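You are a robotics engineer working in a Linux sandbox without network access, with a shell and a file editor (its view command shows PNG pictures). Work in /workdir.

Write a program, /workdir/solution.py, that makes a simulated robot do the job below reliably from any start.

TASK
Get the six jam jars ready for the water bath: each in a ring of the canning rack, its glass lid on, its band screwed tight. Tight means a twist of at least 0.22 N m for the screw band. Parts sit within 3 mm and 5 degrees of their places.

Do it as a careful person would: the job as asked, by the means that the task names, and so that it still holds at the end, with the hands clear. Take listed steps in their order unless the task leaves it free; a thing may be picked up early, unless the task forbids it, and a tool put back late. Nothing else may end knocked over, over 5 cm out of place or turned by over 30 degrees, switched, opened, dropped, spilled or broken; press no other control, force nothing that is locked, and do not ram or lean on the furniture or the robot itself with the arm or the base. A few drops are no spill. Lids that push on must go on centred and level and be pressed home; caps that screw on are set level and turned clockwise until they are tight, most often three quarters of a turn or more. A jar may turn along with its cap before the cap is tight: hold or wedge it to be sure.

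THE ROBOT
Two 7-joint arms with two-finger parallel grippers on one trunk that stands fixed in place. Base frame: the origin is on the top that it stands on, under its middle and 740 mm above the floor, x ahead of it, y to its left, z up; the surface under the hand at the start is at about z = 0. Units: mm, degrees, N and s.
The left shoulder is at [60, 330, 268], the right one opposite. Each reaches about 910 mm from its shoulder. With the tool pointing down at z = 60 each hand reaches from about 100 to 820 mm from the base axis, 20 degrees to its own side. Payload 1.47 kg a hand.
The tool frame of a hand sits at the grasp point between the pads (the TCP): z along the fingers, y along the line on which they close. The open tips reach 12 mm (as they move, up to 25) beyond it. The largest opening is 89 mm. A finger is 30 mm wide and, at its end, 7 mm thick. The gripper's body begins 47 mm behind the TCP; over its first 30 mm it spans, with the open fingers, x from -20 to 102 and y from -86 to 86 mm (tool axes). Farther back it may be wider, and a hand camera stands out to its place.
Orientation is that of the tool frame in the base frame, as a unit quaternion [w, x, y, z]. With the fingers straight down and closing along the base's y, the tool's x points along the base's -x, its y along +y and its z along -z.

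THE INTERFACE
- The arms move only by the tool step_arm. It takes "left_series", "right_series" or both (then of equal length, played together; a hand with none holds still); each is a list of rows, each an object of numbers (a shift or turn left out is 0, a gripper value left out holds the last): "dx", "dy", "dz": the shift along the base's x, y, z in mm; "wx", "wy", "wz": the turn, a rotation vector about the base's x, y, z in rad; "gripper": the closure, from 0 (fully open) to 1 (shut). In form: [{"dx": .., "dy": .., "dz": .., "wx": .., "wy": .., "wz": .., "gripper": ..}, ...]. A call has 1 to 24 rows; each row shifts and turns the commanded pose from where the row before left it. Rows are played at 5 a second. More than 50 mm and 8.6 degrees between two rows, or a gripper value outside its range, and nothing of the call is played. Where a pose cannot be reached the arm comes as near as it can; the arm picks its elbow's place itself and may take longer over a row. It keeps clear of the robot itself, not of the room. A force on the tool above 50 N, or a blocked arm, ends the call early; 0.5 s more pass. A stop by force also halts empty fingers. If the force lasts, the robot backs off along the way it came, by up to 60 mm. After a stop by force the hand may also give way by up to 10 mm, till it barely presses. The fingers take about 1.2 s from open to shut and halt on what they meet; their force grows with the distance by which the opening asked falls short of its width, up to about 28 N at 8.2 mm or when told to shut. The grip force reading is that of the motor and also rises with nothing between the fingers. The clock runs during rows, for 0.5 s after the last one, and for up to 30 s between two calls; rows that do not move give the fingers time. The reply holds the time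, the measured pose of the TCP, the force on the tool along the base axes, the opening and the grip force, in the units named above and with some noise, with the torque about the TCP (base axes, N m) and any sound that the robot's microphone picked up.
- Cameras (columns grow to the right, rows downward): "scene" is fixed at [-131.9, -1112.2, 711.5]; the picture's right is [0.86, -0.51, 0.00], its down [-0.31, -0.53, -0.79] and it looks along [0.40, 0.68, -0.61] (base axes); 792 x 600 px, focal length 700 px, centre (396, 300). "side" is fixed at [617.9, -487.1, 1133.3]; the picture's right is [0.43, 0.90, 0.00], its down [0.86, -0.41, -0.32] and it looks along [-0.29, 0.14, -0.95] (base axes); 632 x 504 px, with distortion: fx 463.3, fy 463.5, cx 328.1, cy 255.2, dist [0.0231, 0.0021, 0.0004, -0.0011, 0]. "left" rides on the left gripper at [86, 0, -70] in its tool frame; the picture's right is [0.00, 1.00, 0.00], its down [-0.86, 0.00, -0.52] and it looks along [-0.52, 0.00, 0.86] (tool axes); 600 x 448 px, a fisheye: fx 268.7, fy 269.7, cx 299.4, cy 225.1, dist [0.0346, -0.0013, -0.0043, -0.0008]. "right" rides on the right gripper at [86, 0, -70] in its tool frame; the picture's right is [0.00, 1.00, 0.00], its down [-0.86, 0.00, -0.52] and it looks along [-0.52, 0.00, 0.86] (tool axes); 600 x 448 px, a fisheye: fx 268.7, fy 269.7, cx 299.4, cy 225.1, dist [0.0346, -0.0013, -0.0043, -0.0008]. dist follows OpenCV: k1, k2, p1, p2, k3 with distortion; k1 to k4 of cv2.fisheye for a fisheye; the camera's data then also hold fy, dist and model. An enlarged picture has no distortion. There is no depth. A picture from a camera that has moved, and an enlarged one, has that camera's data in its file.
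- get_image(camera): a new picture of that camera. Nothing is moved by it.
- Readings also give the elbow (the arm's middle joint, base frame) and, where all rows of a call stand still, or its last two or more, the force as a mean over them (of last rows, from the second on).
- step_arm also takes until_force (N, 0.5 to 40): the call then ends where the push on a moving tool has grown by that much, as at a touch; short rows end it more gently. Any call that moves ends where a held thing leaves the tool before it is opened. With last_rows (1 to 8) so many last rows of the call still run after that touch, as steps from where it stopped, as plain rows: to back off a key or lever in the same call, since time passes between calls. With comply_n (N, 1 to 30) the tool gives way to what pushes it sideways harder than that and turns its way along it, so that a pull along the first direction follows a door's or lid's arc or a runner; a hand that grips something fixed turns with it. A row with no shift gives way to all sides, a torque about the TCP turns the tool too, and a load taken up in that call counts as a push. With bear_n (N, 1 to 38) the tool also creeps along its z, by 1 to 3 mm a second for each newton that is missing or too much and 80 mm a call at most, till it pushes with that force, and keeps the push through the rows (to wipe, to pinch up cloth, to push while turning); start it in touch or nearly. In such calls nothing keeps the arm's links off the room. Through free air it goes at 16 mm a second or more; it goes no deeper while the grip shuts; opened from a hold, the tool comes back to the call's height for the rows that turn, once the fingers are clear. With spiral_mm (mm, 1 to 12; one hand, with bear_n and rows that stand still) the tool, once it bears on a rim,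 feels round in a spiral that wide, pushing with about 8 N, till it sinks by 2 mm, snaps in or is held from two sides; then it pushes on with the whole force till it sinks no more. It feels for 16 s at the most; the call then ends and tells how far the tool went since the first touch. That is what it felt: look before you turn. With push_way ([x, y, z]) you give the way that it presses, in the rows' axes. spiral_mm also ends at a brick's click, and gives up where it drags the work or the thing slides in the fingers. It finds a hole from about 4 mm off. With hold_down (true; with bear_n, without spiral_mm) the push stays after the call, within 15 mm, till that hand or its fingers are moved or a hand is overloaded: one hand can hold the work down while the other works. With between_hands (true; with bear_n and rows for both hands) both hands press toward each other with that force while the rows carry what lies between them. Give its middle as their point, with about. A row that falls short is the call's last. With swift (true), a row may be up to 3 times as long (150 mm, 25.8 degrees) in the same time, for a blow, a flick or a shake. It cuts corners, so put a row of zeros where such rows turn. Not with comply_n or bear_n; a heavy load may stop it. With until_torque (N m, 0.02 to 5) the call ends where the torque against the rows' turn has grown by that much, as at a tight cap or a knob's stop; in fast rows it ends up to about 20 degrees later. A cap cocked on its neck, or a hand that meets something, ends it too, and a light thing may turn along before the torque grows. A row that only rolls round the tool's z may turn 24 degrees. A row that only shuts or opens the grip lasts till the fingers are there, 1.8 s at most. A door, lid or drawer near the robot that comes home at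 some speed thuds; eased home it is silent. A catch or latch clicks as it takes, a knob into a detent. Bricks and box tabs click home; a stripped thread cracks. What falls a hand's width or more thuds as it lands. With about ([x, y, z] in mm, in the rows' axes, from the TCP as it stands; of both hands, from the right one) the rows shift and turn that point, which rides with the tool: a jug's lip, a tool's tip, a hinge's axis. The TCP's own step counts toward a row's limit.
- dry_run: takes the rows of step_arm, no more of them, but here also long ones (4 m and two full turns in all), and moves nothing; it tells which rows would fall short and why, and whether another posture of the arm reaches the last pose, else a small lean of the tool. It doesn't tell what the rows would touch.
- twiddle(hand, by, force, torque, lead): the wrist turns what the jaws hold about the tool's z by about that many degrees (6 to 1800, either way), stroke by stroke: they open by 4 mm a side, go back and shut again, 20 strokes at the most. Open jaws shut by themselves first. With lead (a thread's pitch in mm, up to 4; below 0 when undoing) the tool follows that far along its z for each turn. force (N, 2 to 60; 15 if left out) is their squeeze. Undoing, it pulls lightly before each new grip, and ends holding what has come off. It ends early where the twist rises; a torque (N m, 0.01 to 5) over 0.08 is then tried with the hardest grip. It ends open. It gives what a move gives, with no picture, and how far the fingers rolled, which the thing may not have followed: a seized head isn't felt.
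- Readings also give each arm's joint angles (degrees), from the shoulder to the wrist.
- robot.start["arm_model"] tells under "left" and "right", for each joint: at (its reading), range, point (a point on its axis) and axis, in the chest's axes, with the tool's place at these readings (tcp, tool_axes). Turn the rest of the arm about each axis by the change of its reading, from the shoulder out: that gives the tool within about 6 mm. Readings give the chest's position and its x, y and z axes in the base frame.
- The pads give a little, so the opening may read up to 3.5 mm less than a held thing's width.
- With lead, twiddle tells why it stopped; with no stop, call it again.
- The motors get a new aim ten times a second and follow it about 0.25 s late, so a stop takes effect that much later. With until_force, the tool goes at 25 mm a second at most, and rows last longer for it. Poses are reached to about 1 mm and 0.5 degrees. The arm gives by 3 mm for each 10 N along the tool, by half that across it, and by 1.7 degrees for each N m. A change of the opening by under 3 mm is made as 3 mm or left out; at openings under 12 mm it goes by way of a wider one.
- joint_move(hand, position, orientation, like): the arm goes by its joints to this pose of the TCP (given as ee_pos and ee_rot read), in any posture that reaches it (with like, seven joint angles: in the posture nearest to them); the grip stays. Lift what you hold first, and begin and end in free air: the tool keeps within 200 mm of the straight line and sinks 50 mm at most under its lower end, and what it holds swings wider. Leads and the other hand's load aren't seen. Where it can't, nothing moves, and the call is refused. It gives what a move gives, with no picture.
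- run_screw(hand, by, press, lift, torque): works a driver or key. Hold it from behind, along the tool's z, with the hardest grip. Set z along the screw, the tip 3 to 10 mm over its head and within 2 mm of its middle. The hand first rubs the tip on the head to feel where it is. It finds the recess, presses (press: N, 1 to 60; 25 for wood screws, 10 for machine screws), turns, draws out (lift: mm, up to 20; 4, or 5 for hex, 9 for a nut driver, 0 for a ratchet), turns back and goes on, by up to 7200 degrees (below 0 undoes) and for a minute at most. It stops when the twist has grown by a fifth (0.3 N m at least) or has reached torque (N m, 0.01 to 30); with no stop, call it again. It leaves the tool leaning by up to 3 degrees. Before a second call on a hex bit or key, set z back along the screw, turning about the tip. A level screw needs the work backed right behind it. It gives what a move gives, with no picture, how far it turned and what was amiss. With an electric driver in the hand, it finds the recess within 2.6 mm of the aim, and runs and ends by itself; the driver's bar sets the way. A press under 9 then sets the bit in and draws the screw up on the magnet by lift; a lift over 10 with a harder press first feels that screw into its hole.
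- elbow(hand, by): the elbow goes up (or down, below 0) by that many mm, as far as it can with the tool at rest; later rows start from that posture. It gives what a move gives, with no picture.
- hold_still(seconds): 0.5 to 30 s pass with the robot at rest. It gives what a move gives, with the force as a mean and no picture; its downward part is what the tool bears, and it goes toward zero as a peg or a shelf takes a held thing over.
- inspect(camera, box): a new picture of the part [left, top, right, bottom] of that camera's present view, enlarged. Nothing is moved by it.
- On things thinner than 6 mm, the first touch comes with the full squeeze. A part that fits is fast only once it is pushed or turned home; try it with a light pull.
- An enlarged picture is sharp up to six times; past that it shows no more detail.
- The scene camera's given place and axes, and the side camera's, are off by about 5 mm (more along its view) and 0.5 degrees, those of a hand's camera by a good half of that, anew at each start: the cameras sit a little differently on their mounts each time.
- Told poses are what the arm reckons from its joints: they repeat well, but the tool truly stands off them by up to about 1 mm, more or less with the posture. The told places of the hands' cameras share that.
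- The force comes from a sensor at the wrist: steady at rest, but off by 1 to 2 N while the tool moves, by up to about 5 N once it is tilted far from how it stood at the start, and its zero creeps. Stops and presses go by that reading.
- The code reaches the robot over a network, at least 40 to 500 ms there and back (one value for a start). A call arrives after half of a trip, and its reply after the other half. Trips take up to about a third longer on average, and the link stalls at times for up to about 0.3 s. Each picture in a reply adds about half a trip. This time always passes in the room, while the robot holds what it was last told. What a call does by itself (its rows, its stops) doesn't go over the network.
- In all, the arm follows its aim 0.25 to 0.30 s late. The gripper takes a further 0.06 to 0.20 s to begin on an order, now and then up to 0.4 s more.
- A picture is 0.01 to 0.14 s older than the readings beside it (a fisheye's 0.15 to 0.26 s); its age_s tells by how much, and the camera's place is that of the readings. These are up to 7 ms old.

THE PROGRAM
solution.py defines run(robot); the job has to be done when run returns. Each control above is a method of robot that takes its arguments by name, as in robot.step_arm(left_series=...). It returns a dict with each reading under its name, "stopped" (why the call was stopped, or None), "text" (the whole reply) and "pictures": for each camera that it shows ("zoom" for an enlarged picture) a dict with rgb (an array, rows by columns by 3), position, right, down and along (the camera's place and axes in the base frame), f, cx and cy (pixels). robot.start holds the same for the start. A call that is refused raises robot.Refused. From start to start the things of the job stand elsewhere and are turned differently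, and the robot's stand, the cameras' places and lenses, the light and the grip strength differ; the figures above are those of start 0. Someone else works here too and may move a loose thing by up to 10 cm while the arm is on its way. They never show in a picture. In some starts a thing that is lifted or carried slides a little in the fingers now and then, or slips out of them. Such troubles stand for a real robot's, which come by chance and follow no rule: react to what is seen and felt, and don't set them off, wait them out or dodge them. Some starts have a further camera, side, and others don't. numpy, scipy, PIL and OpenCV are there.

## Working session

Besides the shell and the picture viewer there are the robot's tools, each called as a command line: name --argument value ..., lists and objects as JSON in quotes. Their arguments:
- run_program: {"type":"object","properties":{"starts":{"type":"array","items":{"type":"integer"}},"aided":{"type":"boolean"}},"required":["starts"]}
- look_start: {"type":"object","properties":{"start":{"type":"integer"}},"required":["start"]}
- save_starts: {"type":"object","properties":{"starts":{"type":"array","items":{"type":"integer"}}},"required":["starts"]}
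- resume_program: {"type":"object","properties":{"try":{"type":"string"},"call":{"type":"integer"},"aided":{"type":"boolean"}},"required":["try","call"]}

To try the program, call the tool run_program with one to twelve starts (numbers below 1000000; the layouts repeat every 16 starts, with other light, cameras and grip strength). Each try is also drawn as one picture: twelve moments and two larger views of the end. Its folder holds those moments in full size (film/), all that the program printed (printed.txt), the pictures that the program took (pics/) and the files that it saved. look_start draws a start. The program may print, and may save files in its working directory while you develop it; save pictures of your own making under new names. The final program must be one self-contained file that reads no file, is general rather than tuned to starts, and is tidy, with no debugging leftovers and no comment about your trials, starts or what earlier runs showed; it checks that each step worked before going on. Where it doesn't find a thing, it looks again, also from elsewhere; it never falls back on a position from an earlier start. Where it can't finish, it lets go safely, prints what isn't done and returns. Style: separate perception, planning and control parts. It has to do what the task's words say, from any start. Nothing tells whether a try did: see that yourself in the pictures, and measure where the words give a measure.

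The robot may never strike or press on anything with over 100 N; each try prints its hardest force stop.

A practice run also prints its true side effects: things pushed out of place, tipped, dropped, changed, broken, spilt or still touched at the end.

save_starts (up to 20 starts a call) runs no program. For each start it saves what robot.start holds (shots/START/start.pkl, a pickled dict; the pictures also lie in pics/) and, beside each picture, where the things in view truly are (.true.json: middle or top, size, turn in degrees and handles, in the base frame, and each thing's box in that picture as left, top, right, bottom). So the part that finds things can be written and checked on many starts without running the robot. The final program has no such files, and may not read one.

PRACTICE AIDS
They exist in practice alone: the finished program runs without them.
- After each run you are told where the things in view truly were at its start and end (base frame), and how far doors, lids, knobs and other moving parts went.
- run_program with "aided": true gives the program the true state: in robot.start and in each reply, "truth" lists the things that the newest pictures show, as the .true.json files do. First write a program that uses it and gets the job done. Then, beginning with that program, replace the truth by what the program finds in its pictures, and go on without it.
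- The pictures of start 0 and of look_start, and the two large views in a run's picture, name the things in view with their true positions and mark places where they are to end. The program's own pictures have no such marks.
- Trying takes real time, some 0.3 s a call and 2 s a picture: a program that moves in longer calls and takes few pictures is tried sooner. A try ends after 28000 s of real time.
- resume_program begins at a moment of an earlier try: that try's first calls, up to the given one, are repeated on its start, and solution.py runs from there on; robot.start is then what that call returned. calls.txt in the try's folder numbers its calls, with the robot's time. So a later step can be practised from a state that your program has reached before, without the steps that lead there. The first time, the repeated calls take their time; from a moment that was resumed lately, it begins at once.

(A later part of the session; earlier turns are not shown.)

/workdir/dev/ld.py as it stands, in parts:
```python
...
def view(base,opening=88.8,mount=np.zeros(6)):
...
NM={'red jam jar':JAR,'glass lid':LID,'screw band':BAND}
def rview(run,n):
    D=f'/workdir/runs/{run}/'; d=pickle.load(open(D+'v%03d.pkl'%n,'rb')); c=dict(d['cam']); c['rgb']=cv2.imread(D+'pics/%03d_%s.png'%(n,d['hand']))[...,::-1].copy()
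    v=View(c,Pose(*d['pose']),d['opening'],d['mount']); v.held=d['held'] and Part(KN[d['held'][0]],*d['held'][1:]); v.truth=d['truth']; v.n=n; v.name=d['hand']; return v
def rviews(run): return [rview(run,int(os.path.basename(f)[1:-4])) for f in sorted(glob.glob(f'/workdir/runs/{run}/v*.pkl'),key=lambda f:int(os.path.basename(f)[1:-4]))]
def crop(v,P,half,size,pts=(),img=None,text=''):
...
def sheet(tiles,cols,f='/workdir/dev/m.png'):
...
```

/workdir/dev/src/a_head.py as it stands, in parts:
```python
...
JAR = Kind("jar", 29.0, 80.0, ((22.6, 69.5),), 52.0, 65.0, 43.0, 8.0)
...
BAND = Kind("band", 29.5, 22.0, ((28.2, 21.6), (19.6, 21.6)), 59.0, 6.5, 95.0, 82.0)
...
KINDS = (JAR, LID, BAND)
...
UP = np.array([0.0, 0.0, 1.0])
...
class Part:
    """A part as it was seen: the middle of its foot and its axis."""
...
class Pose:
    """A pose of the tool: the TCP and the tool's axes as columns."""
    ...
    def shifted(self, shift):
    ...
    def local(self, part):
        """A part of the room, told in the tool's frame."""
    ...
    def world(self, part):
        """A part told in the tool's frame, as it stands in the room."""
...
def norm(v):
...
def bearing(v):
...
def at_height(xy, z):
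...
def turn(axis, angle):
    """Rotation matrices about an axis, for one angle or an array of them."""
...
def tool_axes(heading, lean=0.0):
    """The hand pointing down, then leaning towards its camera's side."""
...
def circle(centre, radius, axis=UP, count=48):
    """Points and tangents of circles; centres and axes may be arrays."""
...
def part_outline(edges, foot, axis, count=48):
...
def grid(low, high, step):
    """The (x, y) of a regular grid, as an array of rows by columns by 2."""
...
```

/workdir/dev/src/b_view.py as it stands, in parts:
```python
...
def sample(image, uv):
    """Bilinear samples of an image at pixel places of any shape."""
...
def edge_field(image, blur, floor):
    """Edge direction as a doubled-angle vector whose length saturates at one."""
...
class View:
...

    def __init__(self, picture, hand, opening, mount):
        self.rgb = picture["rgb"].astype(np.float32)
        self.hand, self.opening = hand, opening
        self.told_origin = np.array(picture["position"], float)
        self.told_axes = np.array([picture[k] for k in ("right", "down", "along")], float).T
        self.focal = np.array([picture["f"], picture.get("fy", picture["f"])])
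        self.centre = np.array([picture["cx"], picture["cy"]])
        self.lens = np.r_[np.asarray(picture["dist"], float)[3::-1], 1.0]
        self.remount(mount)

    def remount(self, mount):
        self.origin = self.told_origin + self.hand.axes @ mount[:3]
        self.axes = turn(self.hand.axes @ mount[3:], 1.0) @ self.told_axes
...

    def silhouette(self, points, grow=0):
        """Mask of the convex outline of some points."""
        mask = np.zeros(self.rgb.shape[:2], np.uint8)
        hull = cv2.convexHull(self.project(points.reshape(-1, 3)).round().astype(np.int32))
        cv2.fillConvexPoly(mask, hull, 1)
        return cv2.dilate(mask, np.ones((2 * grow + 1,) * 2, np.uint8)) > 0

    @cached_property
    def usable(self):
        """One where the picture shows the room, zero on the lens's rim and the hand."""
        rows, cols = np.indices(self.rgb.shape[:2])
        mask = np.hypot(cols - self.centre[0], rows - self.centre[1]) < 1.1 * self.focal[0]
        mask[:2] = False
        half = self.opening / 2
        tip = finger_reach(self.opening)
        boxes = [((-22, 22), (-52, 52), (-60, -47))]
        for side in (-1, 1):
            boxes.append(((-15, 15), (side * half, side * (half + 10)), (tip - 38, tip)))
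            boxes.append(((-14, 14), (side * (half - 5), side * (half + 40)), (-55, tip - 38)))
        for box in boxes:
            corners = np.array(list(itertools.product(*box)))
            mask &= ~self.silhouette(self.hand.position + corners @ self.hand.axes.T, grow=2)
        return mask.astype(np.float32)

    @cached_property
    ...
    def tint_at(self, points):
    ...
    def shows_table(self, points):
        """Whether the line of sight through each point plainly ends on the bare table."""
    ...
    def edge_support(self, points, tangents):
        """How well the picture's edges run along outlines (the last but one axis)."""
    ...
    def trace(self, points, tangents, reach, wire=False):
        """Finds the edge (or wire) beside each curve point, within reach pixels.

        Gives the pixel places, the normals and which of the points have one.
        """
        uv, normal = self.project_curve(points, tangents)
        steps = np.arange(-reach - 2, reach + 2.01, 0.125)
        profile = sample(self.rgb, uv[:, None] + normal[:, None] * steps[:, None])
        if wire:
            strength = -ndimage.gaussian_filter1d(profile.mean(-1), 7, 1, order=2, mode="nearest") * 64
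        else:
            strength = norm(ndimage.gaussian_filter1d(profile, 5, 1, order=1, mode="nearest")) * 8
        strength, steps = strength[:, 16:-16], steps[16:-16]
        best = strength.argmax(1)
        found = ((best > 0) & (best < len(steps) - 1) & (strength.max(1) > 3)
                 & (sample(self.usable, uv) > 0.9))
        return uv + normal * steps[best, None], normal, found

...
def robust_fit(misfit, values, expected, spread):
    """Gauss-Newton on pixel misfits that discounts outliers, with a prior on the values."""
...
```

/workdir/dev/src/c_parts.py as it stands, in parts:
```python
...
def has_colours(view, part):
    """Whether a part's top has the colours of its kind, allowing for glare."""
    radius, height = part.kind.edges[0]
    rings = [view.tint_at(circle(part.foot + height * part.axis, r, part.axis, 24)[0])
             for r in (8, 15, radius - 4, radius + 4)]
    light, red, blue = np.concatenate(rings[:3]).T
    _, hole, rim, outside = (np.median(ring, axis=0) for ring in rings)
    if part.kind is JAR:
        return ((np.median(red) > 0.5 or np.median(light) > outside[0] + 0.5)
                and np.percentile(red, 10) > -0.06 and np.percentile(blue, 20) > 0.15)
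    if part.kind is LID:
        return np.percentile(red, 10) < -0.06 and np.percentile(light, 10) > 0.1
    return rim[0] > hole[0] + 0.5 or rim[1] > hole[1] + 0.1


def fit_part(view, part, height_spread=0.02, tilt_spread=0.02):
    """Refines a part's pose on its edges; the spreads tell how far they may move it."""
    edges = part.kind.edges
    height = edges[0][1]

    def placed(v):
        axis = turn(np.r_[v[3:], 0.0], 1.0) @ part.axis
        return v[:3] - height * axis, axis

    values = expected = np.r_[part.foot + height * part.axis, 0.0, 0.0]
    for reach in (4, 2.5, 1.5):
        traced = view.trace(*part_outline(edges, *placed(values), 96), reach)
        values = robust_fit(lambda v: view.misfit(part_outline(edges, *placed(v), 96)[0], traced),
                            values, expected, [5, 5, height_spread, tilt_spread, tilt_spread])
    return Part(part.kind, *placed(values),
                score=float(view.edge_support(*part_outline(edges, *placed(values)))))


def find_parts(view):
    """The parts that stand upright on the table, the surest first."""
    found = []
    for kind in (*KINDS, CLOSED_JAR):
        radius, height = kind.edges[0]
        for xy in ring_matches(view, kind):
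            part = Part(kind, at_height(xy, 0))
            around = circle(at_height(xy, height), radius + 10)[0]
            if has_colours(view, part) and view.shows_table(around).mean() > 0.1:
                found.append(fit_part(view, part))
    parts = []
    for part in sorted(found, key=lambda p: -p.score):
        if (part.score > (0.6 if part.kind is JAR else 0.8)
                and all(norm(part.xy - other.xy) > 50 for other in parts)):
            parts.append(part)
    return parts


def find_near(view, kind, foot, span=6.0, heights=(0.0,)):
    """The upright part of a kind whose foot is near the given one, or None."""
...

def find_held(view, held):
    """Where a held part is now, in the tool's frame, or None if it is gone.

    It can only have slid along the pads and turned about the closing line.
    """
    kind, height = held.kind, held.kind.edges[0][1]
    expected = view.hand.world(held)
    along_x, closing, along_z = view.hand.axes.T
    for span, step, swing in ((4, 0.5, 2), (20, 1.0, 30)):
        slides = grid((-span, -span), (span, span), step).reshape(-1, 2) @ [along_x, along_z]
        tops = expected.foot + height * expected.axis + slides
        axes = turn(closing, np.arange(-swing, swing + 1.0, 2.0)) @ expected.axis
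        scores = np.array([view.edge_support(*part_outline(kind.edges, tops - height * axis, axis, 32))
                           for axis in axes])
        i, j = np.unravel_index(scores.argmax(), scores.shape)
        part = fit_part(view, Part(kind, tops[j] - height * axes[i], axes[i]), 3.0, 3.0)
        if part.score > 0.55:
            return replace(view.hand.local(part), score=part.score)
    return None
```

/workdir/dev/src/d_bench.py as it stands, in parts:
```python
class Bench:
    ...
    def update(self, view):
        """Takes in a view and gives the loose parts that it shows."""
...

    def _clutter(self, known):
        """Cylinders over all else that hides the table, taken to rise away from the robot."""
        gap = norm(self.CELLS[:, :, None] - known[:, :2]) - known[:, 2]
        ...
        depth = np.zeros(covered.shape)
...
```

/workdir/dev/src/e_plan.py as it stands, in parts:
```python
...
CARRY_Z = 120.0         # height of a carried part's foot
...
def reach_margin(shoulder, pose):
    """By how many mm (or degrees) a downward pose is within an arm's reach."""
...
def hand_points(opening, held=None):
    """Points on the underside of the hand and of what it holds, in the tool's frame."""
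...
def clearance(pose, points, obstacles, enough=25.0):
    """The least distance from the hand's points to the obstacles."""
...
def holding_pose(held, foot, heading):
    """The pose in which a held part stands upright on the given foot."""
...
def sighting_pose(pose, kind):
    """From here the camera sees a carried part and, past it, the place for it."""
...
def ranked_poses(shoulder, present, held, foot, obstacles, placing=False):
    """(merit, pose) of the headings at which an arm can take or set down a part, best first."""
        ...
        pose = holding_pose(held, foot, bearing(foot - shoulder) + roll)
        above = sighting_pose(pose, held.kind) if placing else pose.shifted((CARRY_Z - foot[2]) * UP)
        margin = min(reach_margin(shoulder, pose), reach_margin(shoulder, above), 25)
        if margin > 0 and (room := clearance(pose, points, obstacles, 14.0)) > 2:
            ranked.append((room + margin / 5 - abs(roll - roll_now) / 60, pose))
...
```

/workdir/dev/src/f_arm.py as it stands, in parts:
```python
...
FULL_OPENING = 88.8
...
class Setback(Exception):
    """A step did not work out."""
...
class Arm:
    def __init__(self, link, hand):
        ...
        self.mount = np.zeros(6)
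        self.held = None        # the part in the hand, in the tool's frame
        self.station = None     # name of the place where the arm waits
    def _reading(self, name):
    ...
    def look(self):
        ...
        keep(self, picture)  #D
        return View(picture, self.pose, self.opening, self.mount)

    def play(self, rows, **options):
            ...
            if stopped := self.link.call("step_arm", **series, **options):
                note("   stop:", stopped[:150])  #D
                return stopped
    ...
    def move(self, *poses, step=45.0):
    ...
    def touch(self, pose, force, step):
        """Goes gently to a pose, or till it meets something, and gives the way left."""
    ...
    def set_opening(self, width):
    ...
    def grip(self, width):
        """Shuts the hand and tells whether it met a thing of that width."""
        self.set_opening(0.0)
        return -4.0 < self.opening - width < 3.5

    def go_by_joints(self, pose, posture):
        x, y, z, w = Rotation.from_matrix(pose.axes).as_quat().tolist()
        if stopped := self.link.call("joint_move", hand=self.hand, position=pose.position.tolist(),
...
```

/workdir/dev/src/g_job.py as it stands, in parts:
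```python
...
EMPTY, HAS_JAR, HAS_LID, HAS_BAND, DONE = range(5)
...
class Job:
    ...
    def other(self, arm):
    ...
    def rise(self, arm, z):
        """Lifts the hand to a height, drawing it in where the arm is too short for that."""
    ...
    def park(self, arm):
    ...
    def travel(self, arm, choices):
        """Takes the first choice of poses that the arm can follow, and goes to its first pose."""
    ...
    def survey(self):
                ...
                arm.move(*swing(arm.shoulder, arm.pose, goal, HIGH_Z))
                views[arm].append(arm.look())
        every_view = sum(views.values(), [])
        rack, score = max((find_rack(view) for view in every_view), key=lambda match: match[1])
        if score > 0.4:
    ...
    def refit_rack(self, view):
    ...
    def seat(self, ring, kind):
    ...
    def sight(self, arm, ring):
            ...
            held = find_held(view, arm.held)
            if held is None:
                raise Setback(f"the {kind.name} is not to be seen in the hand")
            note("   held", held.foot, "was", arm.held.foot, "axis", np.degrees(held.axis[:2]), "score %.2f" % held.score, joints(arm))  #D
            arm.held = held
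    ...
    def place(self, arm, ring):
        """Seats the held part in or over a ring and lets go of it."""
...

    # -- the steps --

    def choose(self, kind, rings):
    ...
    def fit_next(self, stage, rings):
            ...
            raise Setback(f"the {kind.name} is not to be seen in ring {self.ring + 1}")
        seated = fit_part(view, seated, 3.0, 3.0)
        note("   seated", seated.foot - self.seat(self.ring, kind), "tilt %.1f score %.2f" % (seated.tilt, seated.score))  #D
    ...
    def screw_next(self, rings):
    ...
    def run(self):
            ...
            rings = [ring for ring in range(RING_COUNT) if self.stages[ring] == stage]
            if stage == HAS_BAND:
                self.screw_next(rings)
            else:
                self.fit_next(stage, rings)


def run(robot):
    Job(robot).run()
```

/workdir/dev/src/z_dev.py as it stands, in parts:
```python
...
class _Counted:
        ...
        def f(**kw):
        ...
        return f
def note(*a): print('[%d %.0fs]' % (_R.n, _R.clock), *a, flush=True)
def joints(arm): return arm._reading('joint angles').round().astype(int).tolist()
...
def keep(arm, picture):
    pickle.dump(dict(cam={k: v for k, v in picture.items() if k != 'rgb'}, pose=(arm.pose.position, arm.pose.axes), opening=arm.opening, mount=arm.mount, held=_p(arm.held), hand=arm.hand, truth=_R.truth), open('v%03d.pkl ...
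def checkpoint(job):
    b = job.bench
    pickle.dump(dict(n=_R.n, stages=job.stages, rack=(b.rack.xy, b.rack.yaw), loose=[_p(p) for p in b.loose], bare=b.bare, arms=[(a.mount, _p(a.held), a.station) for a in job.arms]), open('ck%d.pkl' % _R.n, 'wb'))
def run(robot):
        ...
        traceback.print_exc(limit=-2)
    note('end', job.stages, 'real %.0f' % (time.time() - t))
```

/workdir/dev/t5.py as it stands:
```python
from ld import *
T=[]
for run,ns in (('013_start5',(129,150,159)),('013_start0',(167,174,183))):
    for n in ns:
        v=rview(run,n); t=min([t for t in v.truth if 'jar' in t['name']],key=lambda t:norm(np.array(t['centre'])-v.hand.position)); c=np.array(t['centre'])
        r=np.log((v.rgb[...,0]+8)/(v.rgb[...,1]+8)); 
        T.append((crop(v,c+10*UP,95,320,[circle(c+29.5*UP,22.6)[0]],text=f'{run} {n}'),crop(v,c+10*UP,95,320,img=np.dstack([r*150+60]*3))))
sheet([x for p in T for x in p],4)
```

```bash
cd /workdir/dev && python3 - <<'E'
s=open('ld.py').read()
s=s.replace("""cv2.imread(D+'pics/%03d_%s.png'%(n,d['hand']))""","""cv2.imread(_pic(D,n))""")
s+='''def _pic(D,n):
    ns=sorted(int(os.path.basename(f)[1:-4]) for f in glob.glob(D+'v*.pkl'))
    ps=sorted((f for f in glob.glob(D+'pics/*.png') if not os.path.basename(f).startswith('000')),key=lambda f:int(os.path.basename(f).split('_')[0]))
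    return ps[-len(ns):][ns.index(n)]
'''
open('ld.py','w').write(s)
E
python3 t5.py
```

```text
(no output)
```

View /workdir/dev/m.png

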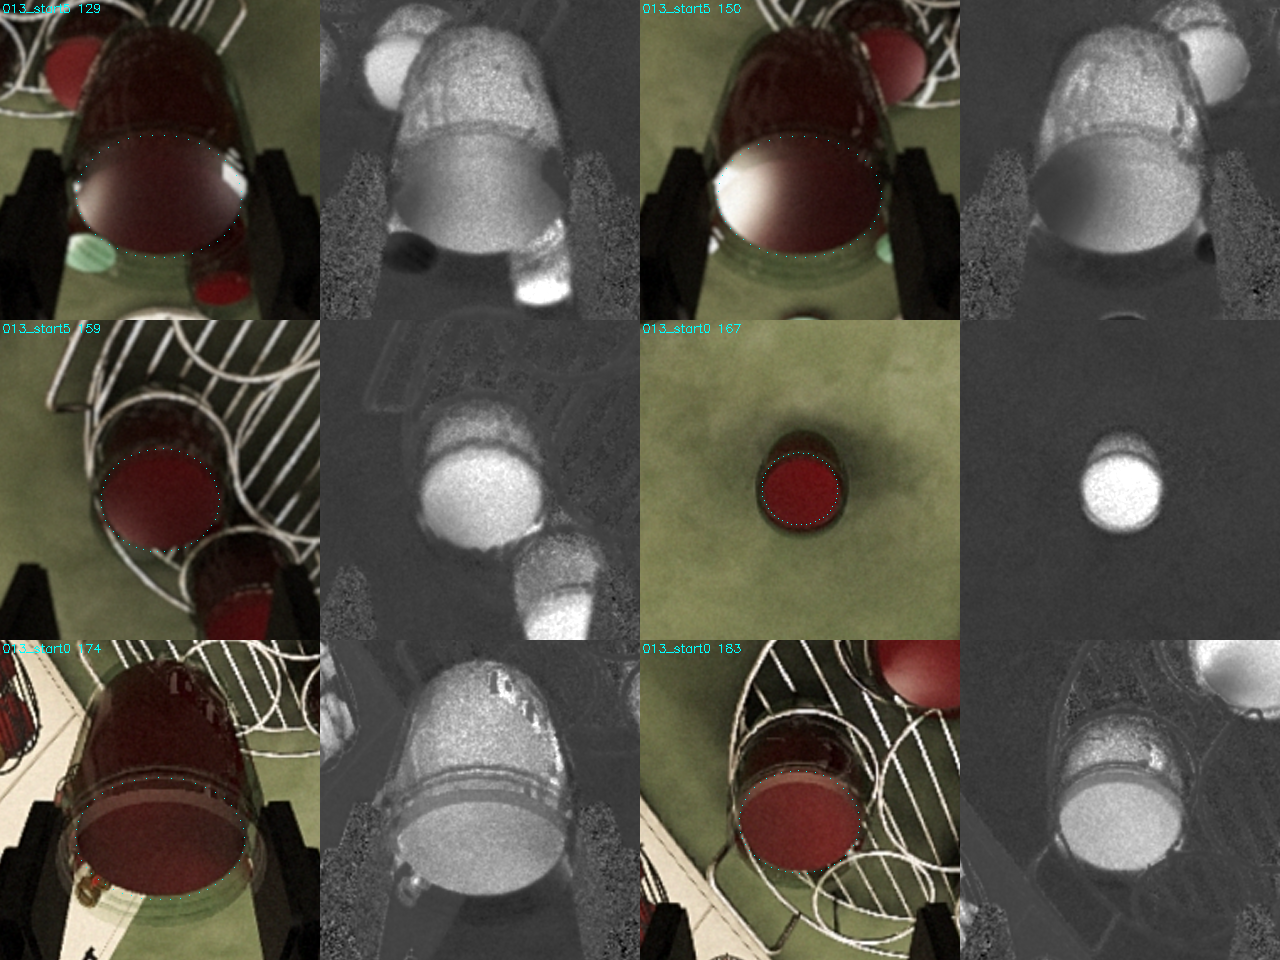

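```bash
cd /workdir/dev && python3 - <<'E'
s=open('src/b_view.py').read()
a=s.index('    @cached_property\n    def edges(self)'); b=s.index('    @cached_property\n    def wires')
s=s[:a]+'''    @cached_property
    def colour(self):
        """Redness, blueness and a little brightness: wires and glints count less than hues."""
        return self.rgb @ np.float32([[1, 0, 0.1], [-1, -0.6, 0.1], [0, 0.6, 0.1]])

    @cached_property
    def edges(self):
        return edge_field(self.colour, 1.0, 2.5)

'''+s[b:]
s=s.replace('''        profile = sample(self.rgb, uv[:, None] + normal[:, None] * steps[:, None])
''','''        across = uv[:, None] + normal[:, None] * steps[:, None]
        profile = sample(self.rgb if wire else self.colour, across)
''')
open('src/b_view.py','w').write(s)
s=open('src/c_parts.py').read()
a=s.index('def fit_part'); b=s.index('def find_parts')
s=s[:a]+'''def fit_part(view, part, rise=0.02, swing=0.02, roll=0.02):
    """Refines a part's pose on its edges.

    rise, swing and roll tell how unsure its height is, and its tilts about the tool's y and x.
    """
    edges = part.kind.edges
    height = edges[0][1]

    def placed(v):
        axis = turn(view.hand.axes[:, :2] @ v[3:], 1.0) @ part.axis
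        return v[:3] - height * axis, axis

    def misfit(v):
        return view.misfit(part_outline(edges, *placed(v), 96)[0], traced)

    values = expected = np.r_[part.foot + height * part.axis, 0.0, 0.0]
    for reach in (3, 2, 1.5):
        traced = view.trace(*part_outline(edges, *placed(values), 96), reach)
        values = robust_fit(misfit, values, expected, [5, 5, rise, roll, swing])
    return Part(part.kind, *placed(values),
                score=float(view.edge_support(*part_outline(edges, *placed(values)))))


'''+s[b:]
open('src/c_parts.py','w').write(s)
E
cat > t6.py <<'E'
from ld import *
for run in sys.argv[1:]:
    for v in rviews(run)[18:]:
        def true(k,xy): 
            t=min([t for t in v.truth if NM.get(t['name']) is k],key=lambda t:norm(np.array(t['centre'][:2])-xy)); return np.r_[t['centre'][:2],t['centre'][2]],t['tilt']
        if v.held:
            h=find_held(v,v.held)
            if h is None: print(v.n,'held none'); continue
            w=v.hand.world(h); c,tl=true(h.kind,w.xy)
            print(v.n,'held',h.foot-v.held.foot,'tilt %.1f'%w.tilt,tl,'err',w.foot+h.kind.height/2*w.axis-c,'%.2f'%h.score)
        else:
            c,_=true(JAR,v.hand.position[:2]); p=find_near(v,JAR,c-40*UP)
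            print(v.n,'   near',p and (p.xy-c[:2],round(p.score,2)),c[2])
E
python3 t6.py 013_start5 013_start0 013_start10
```

```text
77    near (array([-0.98, -0.14]), 0.85) 40.0
84 held [-0.35 -0.19  1.35] tilt 0.7 0 err [-0.08 -1.6  -1.25] 0.55
93    near (array([-0.05, -0.69]), 0.79) 48.0
98    near (array([-0.5 , -0.63]), 0.8) 40.0
105 held none
114    near (array([ 0.38, -0.  ]), 0.79) 48.0
119    near (array([ 0.34, -0.03]), 0.73) 40.0
122    near (array([-0.24, -0.88]), 0.94) 40.0
129 held none
138    near (array([ 0.08, -1.24]), 0.83) 48.0
143    near (array([-0.3 , -0.41]), 0.68) 40.0
150 held [ 1.52  0.33 -0.18] tilt 0.9 0 err [ 1.04 -1.25  0.08] 0.68
159    near (array([ 0.03, -1.25]), 0.78) 48.0
80    near (array([-1.18, -1.49]), 0.79) 40.0
87 held [ 2.73  1.74 -0.34] tilt 0.5 0 err [-1.1  -2.15  0.16] 0.71
96    near (array([-1.22, -0.81]), 0.88) 48.0
101    near (array([-0.69, -1.59]), 0.79) 40.0
108 held [-0.18  0.17 -0.2 ] tilt 0.1 0 err [-0.53 -0.75  0.1 ] 0.73
117    near (array([-0.49, -1.4 ]), 0.89) 48.0
122    near (array([-0.65, -1.  ]), 0.87) 40.0
129 held none
138    near (array([-0.61, -1.55]), 0.87) 48.0
143    near (array([-0.97, -1.56]), 0.88) 40.0
150 held [0.03 1.38 0.95] tilt 0.2 0 err [-1.86 -1.3  -1.15] 0.60
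159    near (array([-0.51, -1.14]), 0.87) 48.0
164    near None 40.0
167    near (array([-1.23, -1.6 ]), 0.94) 40.0
174 held [6.3  0.68 0.15] tilt 0.7 0 err [-0.98 -0.91 -0.45] 0.60
183    near (array([-0.75, -0.76]), 0.88) 48.0
191    near (array([ 0.01, -0.64]), 0.85) 40.0
198 held [0.57 0.68 0.54] tilt 0.5 0 err [-0.72 -0.61 -0.64] 0.55
77    near (array([-0.37,  1.11]), 0.71) 40.0
84 held [-2.29 -1.27  0.31] tilt 0.7 0 err [-0.93  0.24 -0.01] 0.59
93    near (array([-0.88,  0.6 ]), 0.75) 48.0
98    near (array([-0.29,  0.79]), 0.73) 40.0
105 held none
114    near (array([-0.64,  1.16]), 0.82) 48.0
119    near (array([-0.85,  1.31]), 0.72) 40.0
127 held none
136    near (array([-0.53,  0.09]), 0.74) 48.0
141    near (array([-0.03,  1.41]), 0.72) 40.0
148 held none
157    near (array([-0.06,  0.19]), 0.78) 48.0
162    near (array([0.07, 1.58]), 0.76) 40.0
170 held none
179    near (array([-0.41,  0.02]), 0.71) 48.0
184    near (array([-0.05,  1.45]), 0.76) 40.0
```

```bash
cd /workdir/dev && cat > t5.py <<'E'
from ld import *
T=[]
for run,ns in (('013_start5',(105,119)),('013_start0',(164,129)),('013_start10',(127,170,148,184))):
    for n in ns:
        v=rview(run,n); t=min([t for t in v.truth if 'jar' in t['name']],key=lambda t:norm(np.array(t['centre'])-v.hand.position)); c=np.array(t['centre'])
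        T.append(crop(v,c+10*UP,95,300,[circle(c+29.5*UP,22.6)[0]],text=f'{run} {n}'))
        rings=[v.tint_at(circle(c+29.5*UP,r,UP,24)[0]) for r in (8,15,18.6)]
        print(n,v.table_colour,np.percentile(np.concatenate(rings),[10,20,50],axis=0).T.ravel(),v.shows_table(circle(c+29.5*UP,32.6)[0]).mean(),[ (p.kind.name,p.xy,round(p.score,2)) for p in find_parts(v)])
sheet(T,4)
E
python3 t5.py
```

```text
105 [95.01 96.32 64.94] [-1.67 -1.62 -1.41  0.34  0.4   0.64  0.26  0.28  0.31] 0.3125 [('lid', array([ 233.52, -213.24]), 0.95), ('lid', array([ 148.97, -112.09]), 0.94), ('lid', array([209.97, 234.58]), 0.93), ('band', array([ 468.38, -187.48]), 0.93), ('band', array([ 329.14, -190.39]), 0.92), ('jar', array([354.7 , 310.38]), 0.85)]
119 [87.3  88.   58.56] [-1.65 -1.61 -1.41  0.82  0.89  1.05  0.29  0.31  0.35] 0.6666666666666666 [('jar', array([576.82, 334.04]), 0.94), ('lid', array([356.52, 417.8 ]), 0.92), ('jar', array([456.34, 340.97]), 0.74)]
164 [115.1  116.91  77.1 ] [-1.18 -1.   -0.41  0.16  0.19  0.44  0.29  0.32  0.34] 0.7708333333333334 [('jar', array([549.81, 174.72]), 0.68)]
129 [107.74 109.61  72.37] [-1.84 -1.79 -1.65  0.51  0.63  0.79  0.19  0.22  0.3 ] 0.16666666666666666 [('band', array([ 318.77, -499.92]), 0.98), ('band', array([ 441.83, -539.27]), 0.97), ('lid', array([ 366.02, -627.93]), 0.96), ('lid', array([ 119.67, -555.42]), 0.94), ('jar', array([ 306.86, -240.52]), 0.93)]
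127 [93.62 93.63 62.23] [-1.72 -1.56 -1.27  0.24  0.29  0.49  0.22  0.23  0.26] 0.3541666666666667 [('lid', array([232.23,  55.72]), 0.94), ('lid', array([393.22, 401.93]), 0.94), ('band', array([ 319.53, -129.43]), 0.91), ('jar', array([330.6 ,  81.74]), 0.83)]
170 [93.48 84.88 68.69] [-1.77 -1.73 -1.58  0.24  0.39  0.64 -0.01  0.03  0.06] 0.020833333333333332 []
148 [75.11 74.93 48.82] [-1.64 -1.52 -1.28  0.33  0.45  0.61  0.23  0.25  0.27] 0.25 [('band', array([ 215.69, -112.7 ]), 0.97), ('band', array([ 319.59, -129.95]), 0.96), ('band', array([ 100.75, -106.55]), 0.94), ('jar', array([459.64, 155.92]), 0.94), ('lid', array([ 212.35, -293.33]), 0.94), ('jar', array([377.98, 157.02]), 0.92)]
184 [85.25 86.08 55.62] [-1.67 -1.61 -1.24  0.32  0.43  0.85  0.28  0.29  0.32] 0.75 [('jar', array([138.96, 489.44]), 0.76)]
```

View /workdir/dev/m.png

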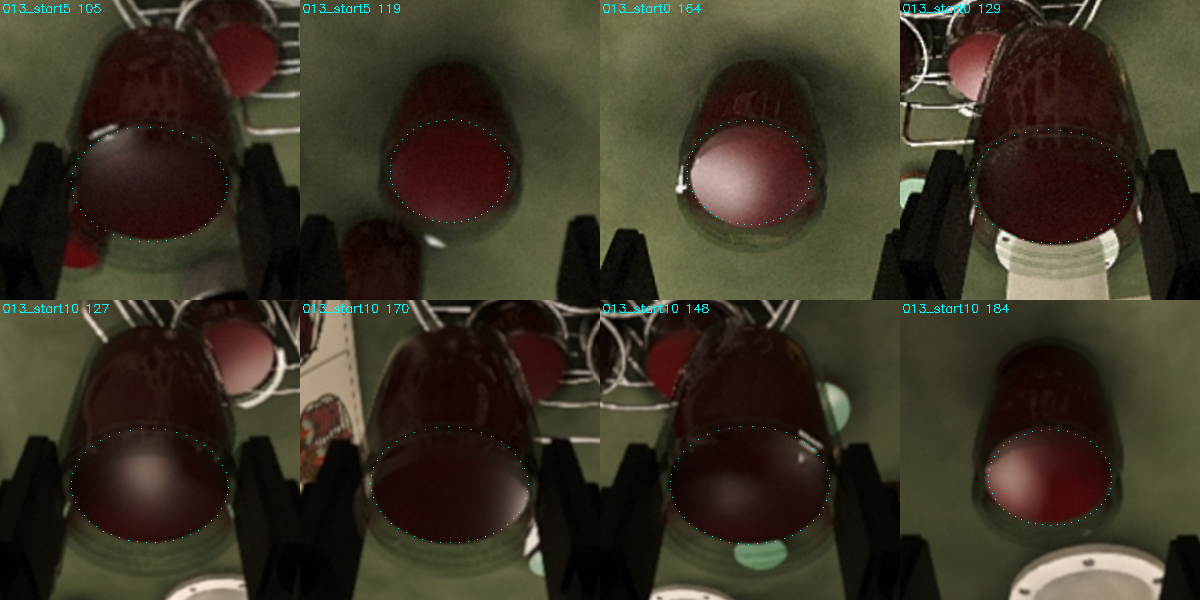

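```bash
cd /workdir/dev && python3 - <<'E'
def sub(f,*pairs):
    s=open('src/'+f).read()
    for a,b in zip(pairs[::2],pairs[1::2]):
        assert s.count(a)==1,(f,a,s.count(a)); s=s.replace(a,b)
    open('src/'+f,'w').write(s)
def span(f,a,b,new):
    s=open('src/'+f).read(); i=s.index(a); j=s.index(b,i) if b else len(s); open('src/'+f,'w').write(s[:i]+new+s[j:])
open('ed.py','w').write('''def sub(f,*pairs):
    s=open('/workdir/dev/src/'+f).read()
    for a,b in zip(pairs[::2],pairs[1::2]):
        assert s.count(a)==1,(f,a,s.count(a)); s=s.replace(a,b)
    open('/workdir/dev/src/'+f,'w').write(s)
def span(f,a,b,new):
    s=open('/workdir/dev/src/'+f).read(); i=s.index(a); j=s.index(b,i) if b else len(s); open('/workdir/dev/src/'+f,'w').write(s[:i]+new+s[j:])
''')
sub('b_view.py','def __init__(self, picture, hand, opening, mount):','def __init__(self, picture, hand, opening, mount, table_colour=None):',
'''        self.remount(mount)

    def remount''','''        self.remount(mount)
        self.table_colour = self._commonest_green() if table_colour is None else table_colour

    def remount''','''    @cached_property
    def table_colour(self):
        """The table fills most of the view under the camera; it is the green in it."""''','''    def _commonest_green(self):
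        """The colour of the table, in a view from high up.""" '''.rstrip())
sub('f_arm.py','self.opening, self.mount)','self.opening, self.mount, self.table_colour)','''        self.held = None ''','''        self.table_colour = None
        self.held = None ''','''        self.set_opening(0.0)
        return -4.0''','''        self.set_opening(0.0)
        return self.grips(width)

    def grips(self, width):
        return self._reading("finger_force") > 5 and -4.0''','stopped[:150]','stopped[:75]')
sub('c_parts.py','np.median(red) > 0.5','np.median(red) > 0.3','np.percentile(light, 10) > 0.1','np.percentile(blue, 20) > 0.05')
span('c_parts.py','def find_held',None,'''def find_held(view, held):
    """Where a held part is now, in the tool's frame.

    It can only have slid along the pads and turned about the closing line.
    """
    kind, height = held.kind, held.kind.edges[0][1]
    expected = view.hand.world(held)
    along_x, closing, along_z = view.hand.axes.T

    def search(span, step, swing):
        slides = grid((-span, -span), (span, span), step).reshape(-1, 2) @ [along_x, along_z]
        tops = expected.foot + height * expected.axis + slides
        axes = turn(closing, np.arange(-swing, swing + 1.0, 2.0)) @ expected.axis
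        scores = np.array([view.edge_support(*part_outline(kind.edges, tops - height * axis, axis, 32))
                           for axis in axes])
        i, j = np.unravel_index(scores.argmax(), scores.shape)
        return fit_part(view, Part(kind, tops[j] - height * axes[i], axes[i]), 1.0, swing + 0.02)

    near, far = search(3, 0.5, 0), search(18, 1.2, 30)
    part = far if far.score > near.score + 0.1 else near
    return replace(view.hand.local(part), score=part.score)


''')
sub('e_plan.py','''        above = sighting_pose(pose, held.kind) if placing else pose.shifted((CARRY_Z - foot[2]) * UP)
        margin = min(reach_margin(shoulder, pose), reach_margin(shoulder, above), 25)
''','''        way = [pose, pose.shifted((CARRY_Z - foot[2]) * UP)] + [sighting_pose(pose, held.kind)] * placing
        margin = min(25, *(reach_margin(shoulder, p) for p in way))
''')
sub('d_bench.py','''    def _clutter(''','''    def free_spots(self, obstacles):
        """Places on the bare table with room for a part and the fingers round it."""
        spots = self.CELLS[self.bare & (self.CELLS[..., 0] > 100)]
        gap = norm(spots[:, None] - obstacles[:, :2]) - obstacles[:, 2]
        return spots[gap.min(-1) > 65]

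    def _clutter(''')
sub('g_job.py','''                views[arm].append(arm.look())
''','''                views[arm].append(arm.look())
            arm.table_colour = np.median([view.table_colour for view in views[arm]], axis=0)
''','''            if held is None:
                raise Setback(f"the {kind.name} is not to be seen in the hand")
''','''            if held.score < 0.25 or not arm.grips(kind.grip_width):
                raise Setback(f"the {kind.name} is no longer firmly in the hand")
''','''seated = fit_part(view, seated, 3.0, 3.0)''','''seated = fit_part(view, seated, 3.0, 3.0, 3.0)''',
'''    # -- the steps --
''','''    def set_down(self, arm, near):
        """Stands the held part on a free spot of the table near a place."""
        kind = arm.held.kind

        def choices():
            obstacles = self.obstacles()
            for xy in sorted(self.bench.free_spots(obstacles), key=lambda xy: norm(xy - near)):
                for _, pose in ranked_poses(arm.shoulder, arm.pose, arm.held, at_height(xy, 0), obstacles, True)[:1]:
                    yield sighting_pose(pose, kind), pose

        for _ in range(3):
            _, pose = self.travel(arm, choices())
            foot = pose.world(arm.held).foot
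            view = arm.look()
            self.bench.update(view)
            arm.held = find_held(view, arm.held)
            pose = holding_pose(arm.held, foot, pose.heading)
            if clearance(pose, hand_points(arm.opening, arm.held), self.obstacles()) > 5:
                break
        arm.move(pose.shifted(CARRY_Z * UP), pose.shifted(35 * UP), step=25)
        arm.touch(pose.shifted(-5 * UP), 3.0, 3.0)
        self.let_go(arm)
        self.bench.update(arm.look())

    def let_go(self, arm):
        arm.set_opening(arm.held.kind.grip_width + 8)
        arm.held = None
        arm.move(arm.pose.shifted(60 * UP))

    def read_rack(self):
        """Looks into the rack from above and takes over how far each ring has got."""
        arm = min(self.arms, key=lambda arm: norm(arm.shoulder[:2] - self.bench.rack.xy))
        self.park(self.other(arm))
        arm.set_opening(FULL_OPENING)
        centre = at_height(self.bench.rack.xy, 260)
        self.travel(arm, [[Pose(centre, tool_axes(bearing(centre - arm.shoulder)))]])
        view = arm.look()
        self.refit_rack(view)
        self.bench.update(view)
        for ring, known in enumerate(self.stages):
            seen = EMPTY
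            for stage, kind in enumerate(KINDS, HAS_JAR):
                heights = (-6, -4, -2, 0, 2) if kind is BAND else (0,)
                if find_near(view, kind, self.seat(ring, kind), heights=heights):
                    seen = stage
            self.stages[ring] = DONE if (known, seen) == (DONE, HAS_BAND) else seen
        note("read rack", self.stages)  #D

    def recover(self):
        """Empties and lifts both hands and looks at how things stand."""
        for arm in self.arms:
            if arm.held and arm.grips(arm.held.kind.grip_width):
                self.set_down(arm, arm.pose.position[:2])
            arm.held = None
            if not arm.station:
                self.rise(arm, 260.0)
                self.bench.update(arm.look())
        self.read_rack()

    # -- the steps --
''','''            if stage == HAS_BAND:
                self.screw_next(rings)
            else:
                self.fit_next(stage, rings)
''','''            try:
                if stage == HAS_BAND:
                    self.screw_next(rings)
                else:
                    self.fit_next(stage, rings)
            except Setback as setback:
                note("SETBACK", setback)  #D
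                self.setbacks[self.ring] += 1
                if stage == HAS_BAND or self.setbacks[self.ring] > 2:  #D
                    raise  #D
                self.recover()
''')
sub('z_dev.py','hand=arm.hand,','hand=arm.hand, table=arm.table_colour,','a.station)','a.station, a.table_colour)','''    note('end', job.stages, 'real %.0f' % (time.time() - t))
''','''    note('end', job.stages, 'real %.0f' % (time.time() - t))
    print(*[l[:130] for l in _LOG if 'SETBACK' in l or l is _LOG[-1]], sep='\\n')
''','''def note(*a): print('[%d %.0fs]' % (_R.n, _R.clock), *a, flush=True)''','''_LOG = []
def note(*a):
    _LOG.append(' '.join(map(str, ('[%d %.0fs]' % (_R.n, _R.clock), *a))))
    with open('log.txt', 'a') as f: f.write(_LOG[-1] + '\\n')''')
s=open('ld.py').read().replace("d['opening'],d['mount'])","d['opening'],d['mount'],d.get('table'))"); open('ld.py','w').write(s)
E
python3 t6.py 013_start5 013_start0 013_start10 | grep held; python3 build.py
```

```text
84 held [-1.46 -0.18  1.88] tilt 0.2 0 err [-0.32 -2.27 -1.77] 0.55
105 held [-0.16  0.44  1.37] tilt 0.4 0 err [-0.42 -0.97 -1.37] 0.47
129 held [ 2.48  0.6  -0.46] tilt 0.2 0 err [ 1.14 -0.85 -0.13] 0.44
150 held [-0.15  0.23  0.53] tilt 0.4 0 err [ 0.53 -0.34 -0.63] 0.68
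87 held [1.41 1.57 0.43] tilt 0.2 0 err [-1.5  -1.15 -0.62] 0.71
108 held [-0.61  0.17 -0.06] tilt 0.2 0 err [-0.66 -0.95 -0.04] 0.72
129 held [0.15 1.12 0.47] tilt 0.3 0 err [-1.39 -1.6  -0.17] 0.59
150 held [0.35 1.38 0.86] tilt 0.2 0 err [-1.69 -1.3  -1.05] 0.60
174 held [5.19 0.65 0.61] tilt 0.0 0 err [-0.62 -0.35 -0.9 ] 0.60
198 held [0.17 0.67 0.69] tilt 0.3 0 err [-0.8  -0.41 -0.79] 0.55
84 held [-1.29 -1.35 -0.17] tilt 0.2 0 err [-0.39  0.66  0.47] 0.58
105 held [-0.62 -0.37  0.7 ] tilt 0.3 0 err [-1.   -0.06 -1.1 ] 0.52
127 held [-2.42 -0.5   0.22] tilt 0.1 0 err [-0.22  0.33 -0.41] 0.51
148 held [-0.57 -0.48  0.01] tilt 0.3 0 err [ 0.04  0.38 -0.32] 0.48
170 held [-0.02  1.25 -1.13] tilt 0.4 0 err [-0.72 -1.14  1.22] 0.49
1323 lines
```

run_program --starts '[5,12,10]' --aided true

```text
start 5: the program ran to its end; ended at 485 s after 956 calls; force stops 0; side effects: jr jar1 is still touched; picture: runs/014_start5/film.png
truly, at the start (base frame, mm): canning rack middle [374.0, 10.0, 35.0], turned -84.0 degrees; red jam jar middle [167.0, 6.0, 40.0], turned 165.0 degrees; glass lid middle [206.0, 406.0, 7.0], turned -32.0 degrees; red jam jar middle [127.0, 149.0, 40.0], turned 125.0 degrees; glass lid middle [209.0, 235.0, 7.0], turned -7.0 degrees; red jam jar middle [354.0, 312.0, 40.0], turned -59.0 degrees; glass lid middle [356.0, 418.0, 7.0], turned -54.0 degrees; red jam jar middle [381.0, 214.0, 40.0], turned -166.0 degrees; glass lid middle [150.0, -112.0, 7.0], turned -175.0 degrees; red jam jar middle [456.0, 341.0, 40.0], turned -71.0 degrees; glass lid middle [235.0, -213.0, 7.0], turned 70.0 degrees; red jam jar middle [577.0, 335.0, 40.0], turned -154.0 degrees; glass lid middle [358.0, -421.0, 7.0], turned 103.0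 degrees; screw band middle [330.0, -190.0, 11.0], turned -89.0 degrees; screw band middle [469.0, -186.0, 11.0], turned 86.0 degrees; screw band middle [123.0, -215.0, 11.0], turned -9.0 degrees
truly, at the end (base frame, mm): canning rack middle [374.0, 10.0, 35.0], turned -84.0 degrees; red jam jar middle [303.0, 42.0, 48.0], turned 177.0 degrees; glass lid middle [206.0, 406.0, 7.0], turned -32.0 degrees; red jam jar middle [126.0, 149.0, 40.0], turned 125.0 degrees; glass lid middle [209.0, 235.0, 7.0], turned -7.0 degrees; red jam jar middle [439.0, 56.0, 48.0], turned -121.0 degrees; glass lid middle [356.0, 418.0, 7.0], turned -54.0 degrees; red jam jar middle [367.0, 89.0, 48.0], turned 95.0 degrees; glass lid middle [150.0, -112.0, 7.0], turned -175.0 degrees; red jam jar middle [310.0, -37.0, 48.0], turned -159.0 degrees; glass lid middle [235.0, -213.0, 7.0], turned 70.0 degrees; red jam jar middle [384.0, -70.0, 48.0], turned -121.0 degrees; glass lid middle [358.0, -421.0, 7.0], turned 103.0 degrees; screw band middle [330.0, -190.0, 11.0], turned -89.0 degrees; screw band middle [469.0, -186.0, 11.0], turned 86.0 degrees; screw band middle [123.0, -215.0, 11.0], turned -9.0 degrees
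Traceback (most recent call last):
  File "solution.py", line 1026, in sight
    _, planned = self.travel(arm, [(sighting_pose(pose, kind), pose) for _, pose in ranked])
                 ~~~~~~~~~~~^^^^^^^^^^^^^^^^^^^^^^^^^^^^^^^^^^^^^^^^^^^^^^^^^^^^^^^^^^^^^^^^
  File "solution.py", line 906, in travel
    raise Setback(f"the {arm.hand} hand finds no free way")
<run_path>.Setback: the right hand finds no free way

During handling of the above exception, another exception occurred:

Traceback (most recent call last):
  File "solution.py", line 1080, in set_down
    _, pose = self.travel(arm, choices())
              ~~~~~~~~~~~^^^^^^^^^^^^^^^^
  File "solution.py", line 906, in travel
    raise Setback(f"the {arm.hand} hand finds no free way")
<run_path>.Setback: the right hand finds no free way
[239 336s] SETBACK the right hand finds no free way
[956 336s] end [1, 1, 1, 1, 1, 0] real 1024

start 12: the program ran to its end; ended at 702 s after 496 calls; force stops 0; side effects: jr lid2 is still touched; picture: runs/014_start12/film.png
truly, at the start (base frame, mm): canning rack middle [326.0, -287.0, 35.0], turned -91.0 degrees; red jam jar middle [334.0, -108.0, 40.0], turned 140.0 degrees; glass lid middle [196.0, -113.0, 7.0], turned -69.0 degrees; red jam jar middle [305.0, -8.0, 40.0], turned -69.0 degrees; glass lid middle [92.0, -22.0, 7.0], turned -99.0 degrees; red jam jar middle [497.0, 65.0, 40.0], turned -16.0 degrees; glass lid middle [209.0, 5.0, 7.0], turned -92.0 degrees; red jam jar middle [448.0, -87.0, 40.0], turned -8.0 degrees; glass lid middle [95.0, -197.0, 7.0], turned -100.0 degrees; red jam jar middle [345.0, 143.0, 40.0], turned 100.0 degrees; glass lid middle [121.0, -431.0, 7.0], turned -9.0 degrees; red jam jar middle [398.0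, 1.0, 40.0], turned -70.0 degrees; glass lid middle [88.0, -657.0, 7.0], turned 134.0 degrees; screw band middle [234.0, -477.0, 11.0], turned -63.0 degrees; screw band middle [311.0, -565.0, 11.0], turned 175.0 degrees; screw band middle [266.0, -667.0, 11.0], turned 163.0 degrees
truly, at the end (base frame, mm): canning rack middle [326.0, -287.0, 35.0], turned -91.0 degrees; red jam jar middle [396.0, -327.0, 48.0], turned -169.0 degrees; glass lid middle [203.0, -142.0, 7.0], turned 57.0 degrees; red jam jar middle [257.0, -324.0, 48.0], turned 178.0 degrees; glass lid middle [92.0, -22.0, 7.0], turned -99.0 degrees; red jam jar middle [326.0, -367.0, 48.0], turned -97.0 degrees; glass lid middle [258.0, -248.0, 113.0], turned -24.0 degrees; red jam jar middle [328.0, -207.0, 48.0], turned -56.0 degrees; glass lid middle [95.0, -197.0, 7.0], turned -100.0 degrees; red jam jar middle [396.0, -247.0, 48.0], turned 55.0 degrees; glass lid middle [121.0, -431.0, 7.0], turned -9.0 degrees; red jam jar middle [258.0, -247.0, 48.0], turned 9.0 degrees; glass lid middle [257.0, -323.0, 89.0], turned 170.0 degrees; screw band middle [234.0, -477.0, 11.0], turned -63.0 degrees; screw band middle [311.0, -565.0, 11.0], turned 175.0 degrees; screw band middle [266.0, -667.0, 11.0], turned 163.0 degrees
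Traceback (most recent call last):
  File "solution.py", line 1160, in fit_next
    self.place(arm, self.ring)
    ~~~~~~~~~~^^^^^^^^^^^^^^^^
  File "solution.py", line 1067, in place
    raise Setback(f"the {kind.name} does not go home in ring {ring + 1}")
<run_path>.Setback: the lid does not go home in ring 3
[276 422s] SETBACK the lid does not go home in ring 4
[364 538s] SETBACK the lid does not go home in ring 3
[430 622s] SETBACK the lid does not go home in ring 3
[496 702s] SETBACK the lid does not go home in ring 3
[496 702s] end [1, 1, 1, 2, 3, 1] real 928

start 10: the program ran to its end; ended at 587 s after 287 calls; force stops 0; side effects: none; picture: runs/014_start10/film.png
truly, at the start (base frame, mm): canning rack middle [416.0, 81.0, 35.0], turned 179.0 degrees; red jam jar middle [291.0, 398.0, 40.0], turned 51.0 degrees; glass lid middle [393.0, 401.0, 7.0], turned -170.0 degrees; red jam jar middle [139.0, 488.0, 40.0], turned 139.0 degrees; glass lid middle [122.0, 183.0, 7.0], turned -73.0 degrees; red jam jar middle [528.0, 475.0, 40.0], turned -119.0 degrees; glass lid middle [249.0, 284.0, 7.0], turned 152.0 degrees; red jam jar middle [550.0, 384.0, 40.0], turned -167.0 degrees; glass lid middle [213.0, -295.0, 7.0], turned 165.0 degrees; red jam jar middle [463.0, 296.0, 40.0], turned -92.0 degrees; glass lid middle [233.0, 54.0, 7.0], turned 163.0 degrees; red jam jar middle [265.0, 514.0, 40.0], turned -168.0 degrees; glass lid middle [424.0, -215.0, 7.0], turned -115.0 degrees; screw band middle [95.0, 54.0, 11.0], turned -179.0 degrees; screw band middle [101.0, -108.0, 11.0], turned -111.0 degrees; screw band middle [216.0, -114.0, 11.0], turned 96.0 degrees
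truly, at the end (base frame, mm): canning rack middle [416.0, 81.0, 35.0], turned 179.0 degrees; red jam jar middle [458.0, 149.0, 48.0], turned -130.0 degrees; glass lid middle [393.0, 401.0, 7.0], turned -170.0 degrees; red jam jar middle [497.0, 79.0, 48.0], turned 156.0 degrees; glass lid middle [122.0, 183.0, 7.0], turned -73.0 degrees; red jam jar middle [336.0, 82.0, 48.0], turned -108.0 degrees; glass lid middle [249.0, 284.0, 7.0], turned 152.0 degrees; red jam jar middle [378.0, 151.0, 48.0], turned -143.0 degrees; glass lid middle [213.0, -295.0, 7.0], turned 165.0 degrees; red jam jar middle [529.0, 316.0, 28.0], turned -72.0 degrees; glass lid middle [233.0, 54.0, 7.0], turned 163.0 degrees; red jam jar middle [375.0, 13.0, 48.0], turned 125.0 degrees; glass lid middle [424.0, -215.0, 7.0], turned -115.0 degrees; screw band middle [95.0, 54.0, 11.0], turned -179.0 degrees; screw band middle [101.0, -108.0, 11.0], turned -111.0 degrees; screw band middle [216.0, -114.0, 11.0], turned 96.0 degrees
Traceback (most recent call last):
  File "solution.py", line 987, in pick
    _, grasp = self.travel(arm, [(pose.shifted(45 * UP), pose) for _, pose in ranked])
               ~~~~~~~~~~~^^^^^^^^^^^^^^^^^^^^^^^^^^^^^^^^^^^^^^^^^^^^^^^^^^^^^^^^^^^^
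  File "solution.py", line 906, in travel
    raise Setback(f"the {arm.hand} hand finds no free way")
<run_path>.Setback: the left hand finds no free way
[82 171s] SETBACK the left hand did not get there: stopped in row 4 (left hand): the held thing left the tool; the commanded pose 
[233 458s] SETBACK no jar was within reach
[276 553s] SETBACK no jar was within reach
[287 586s] SETBACK the left hand finds no free way
[287 586s] end [1, 1, 1, 1, 0, 1] real 666
```

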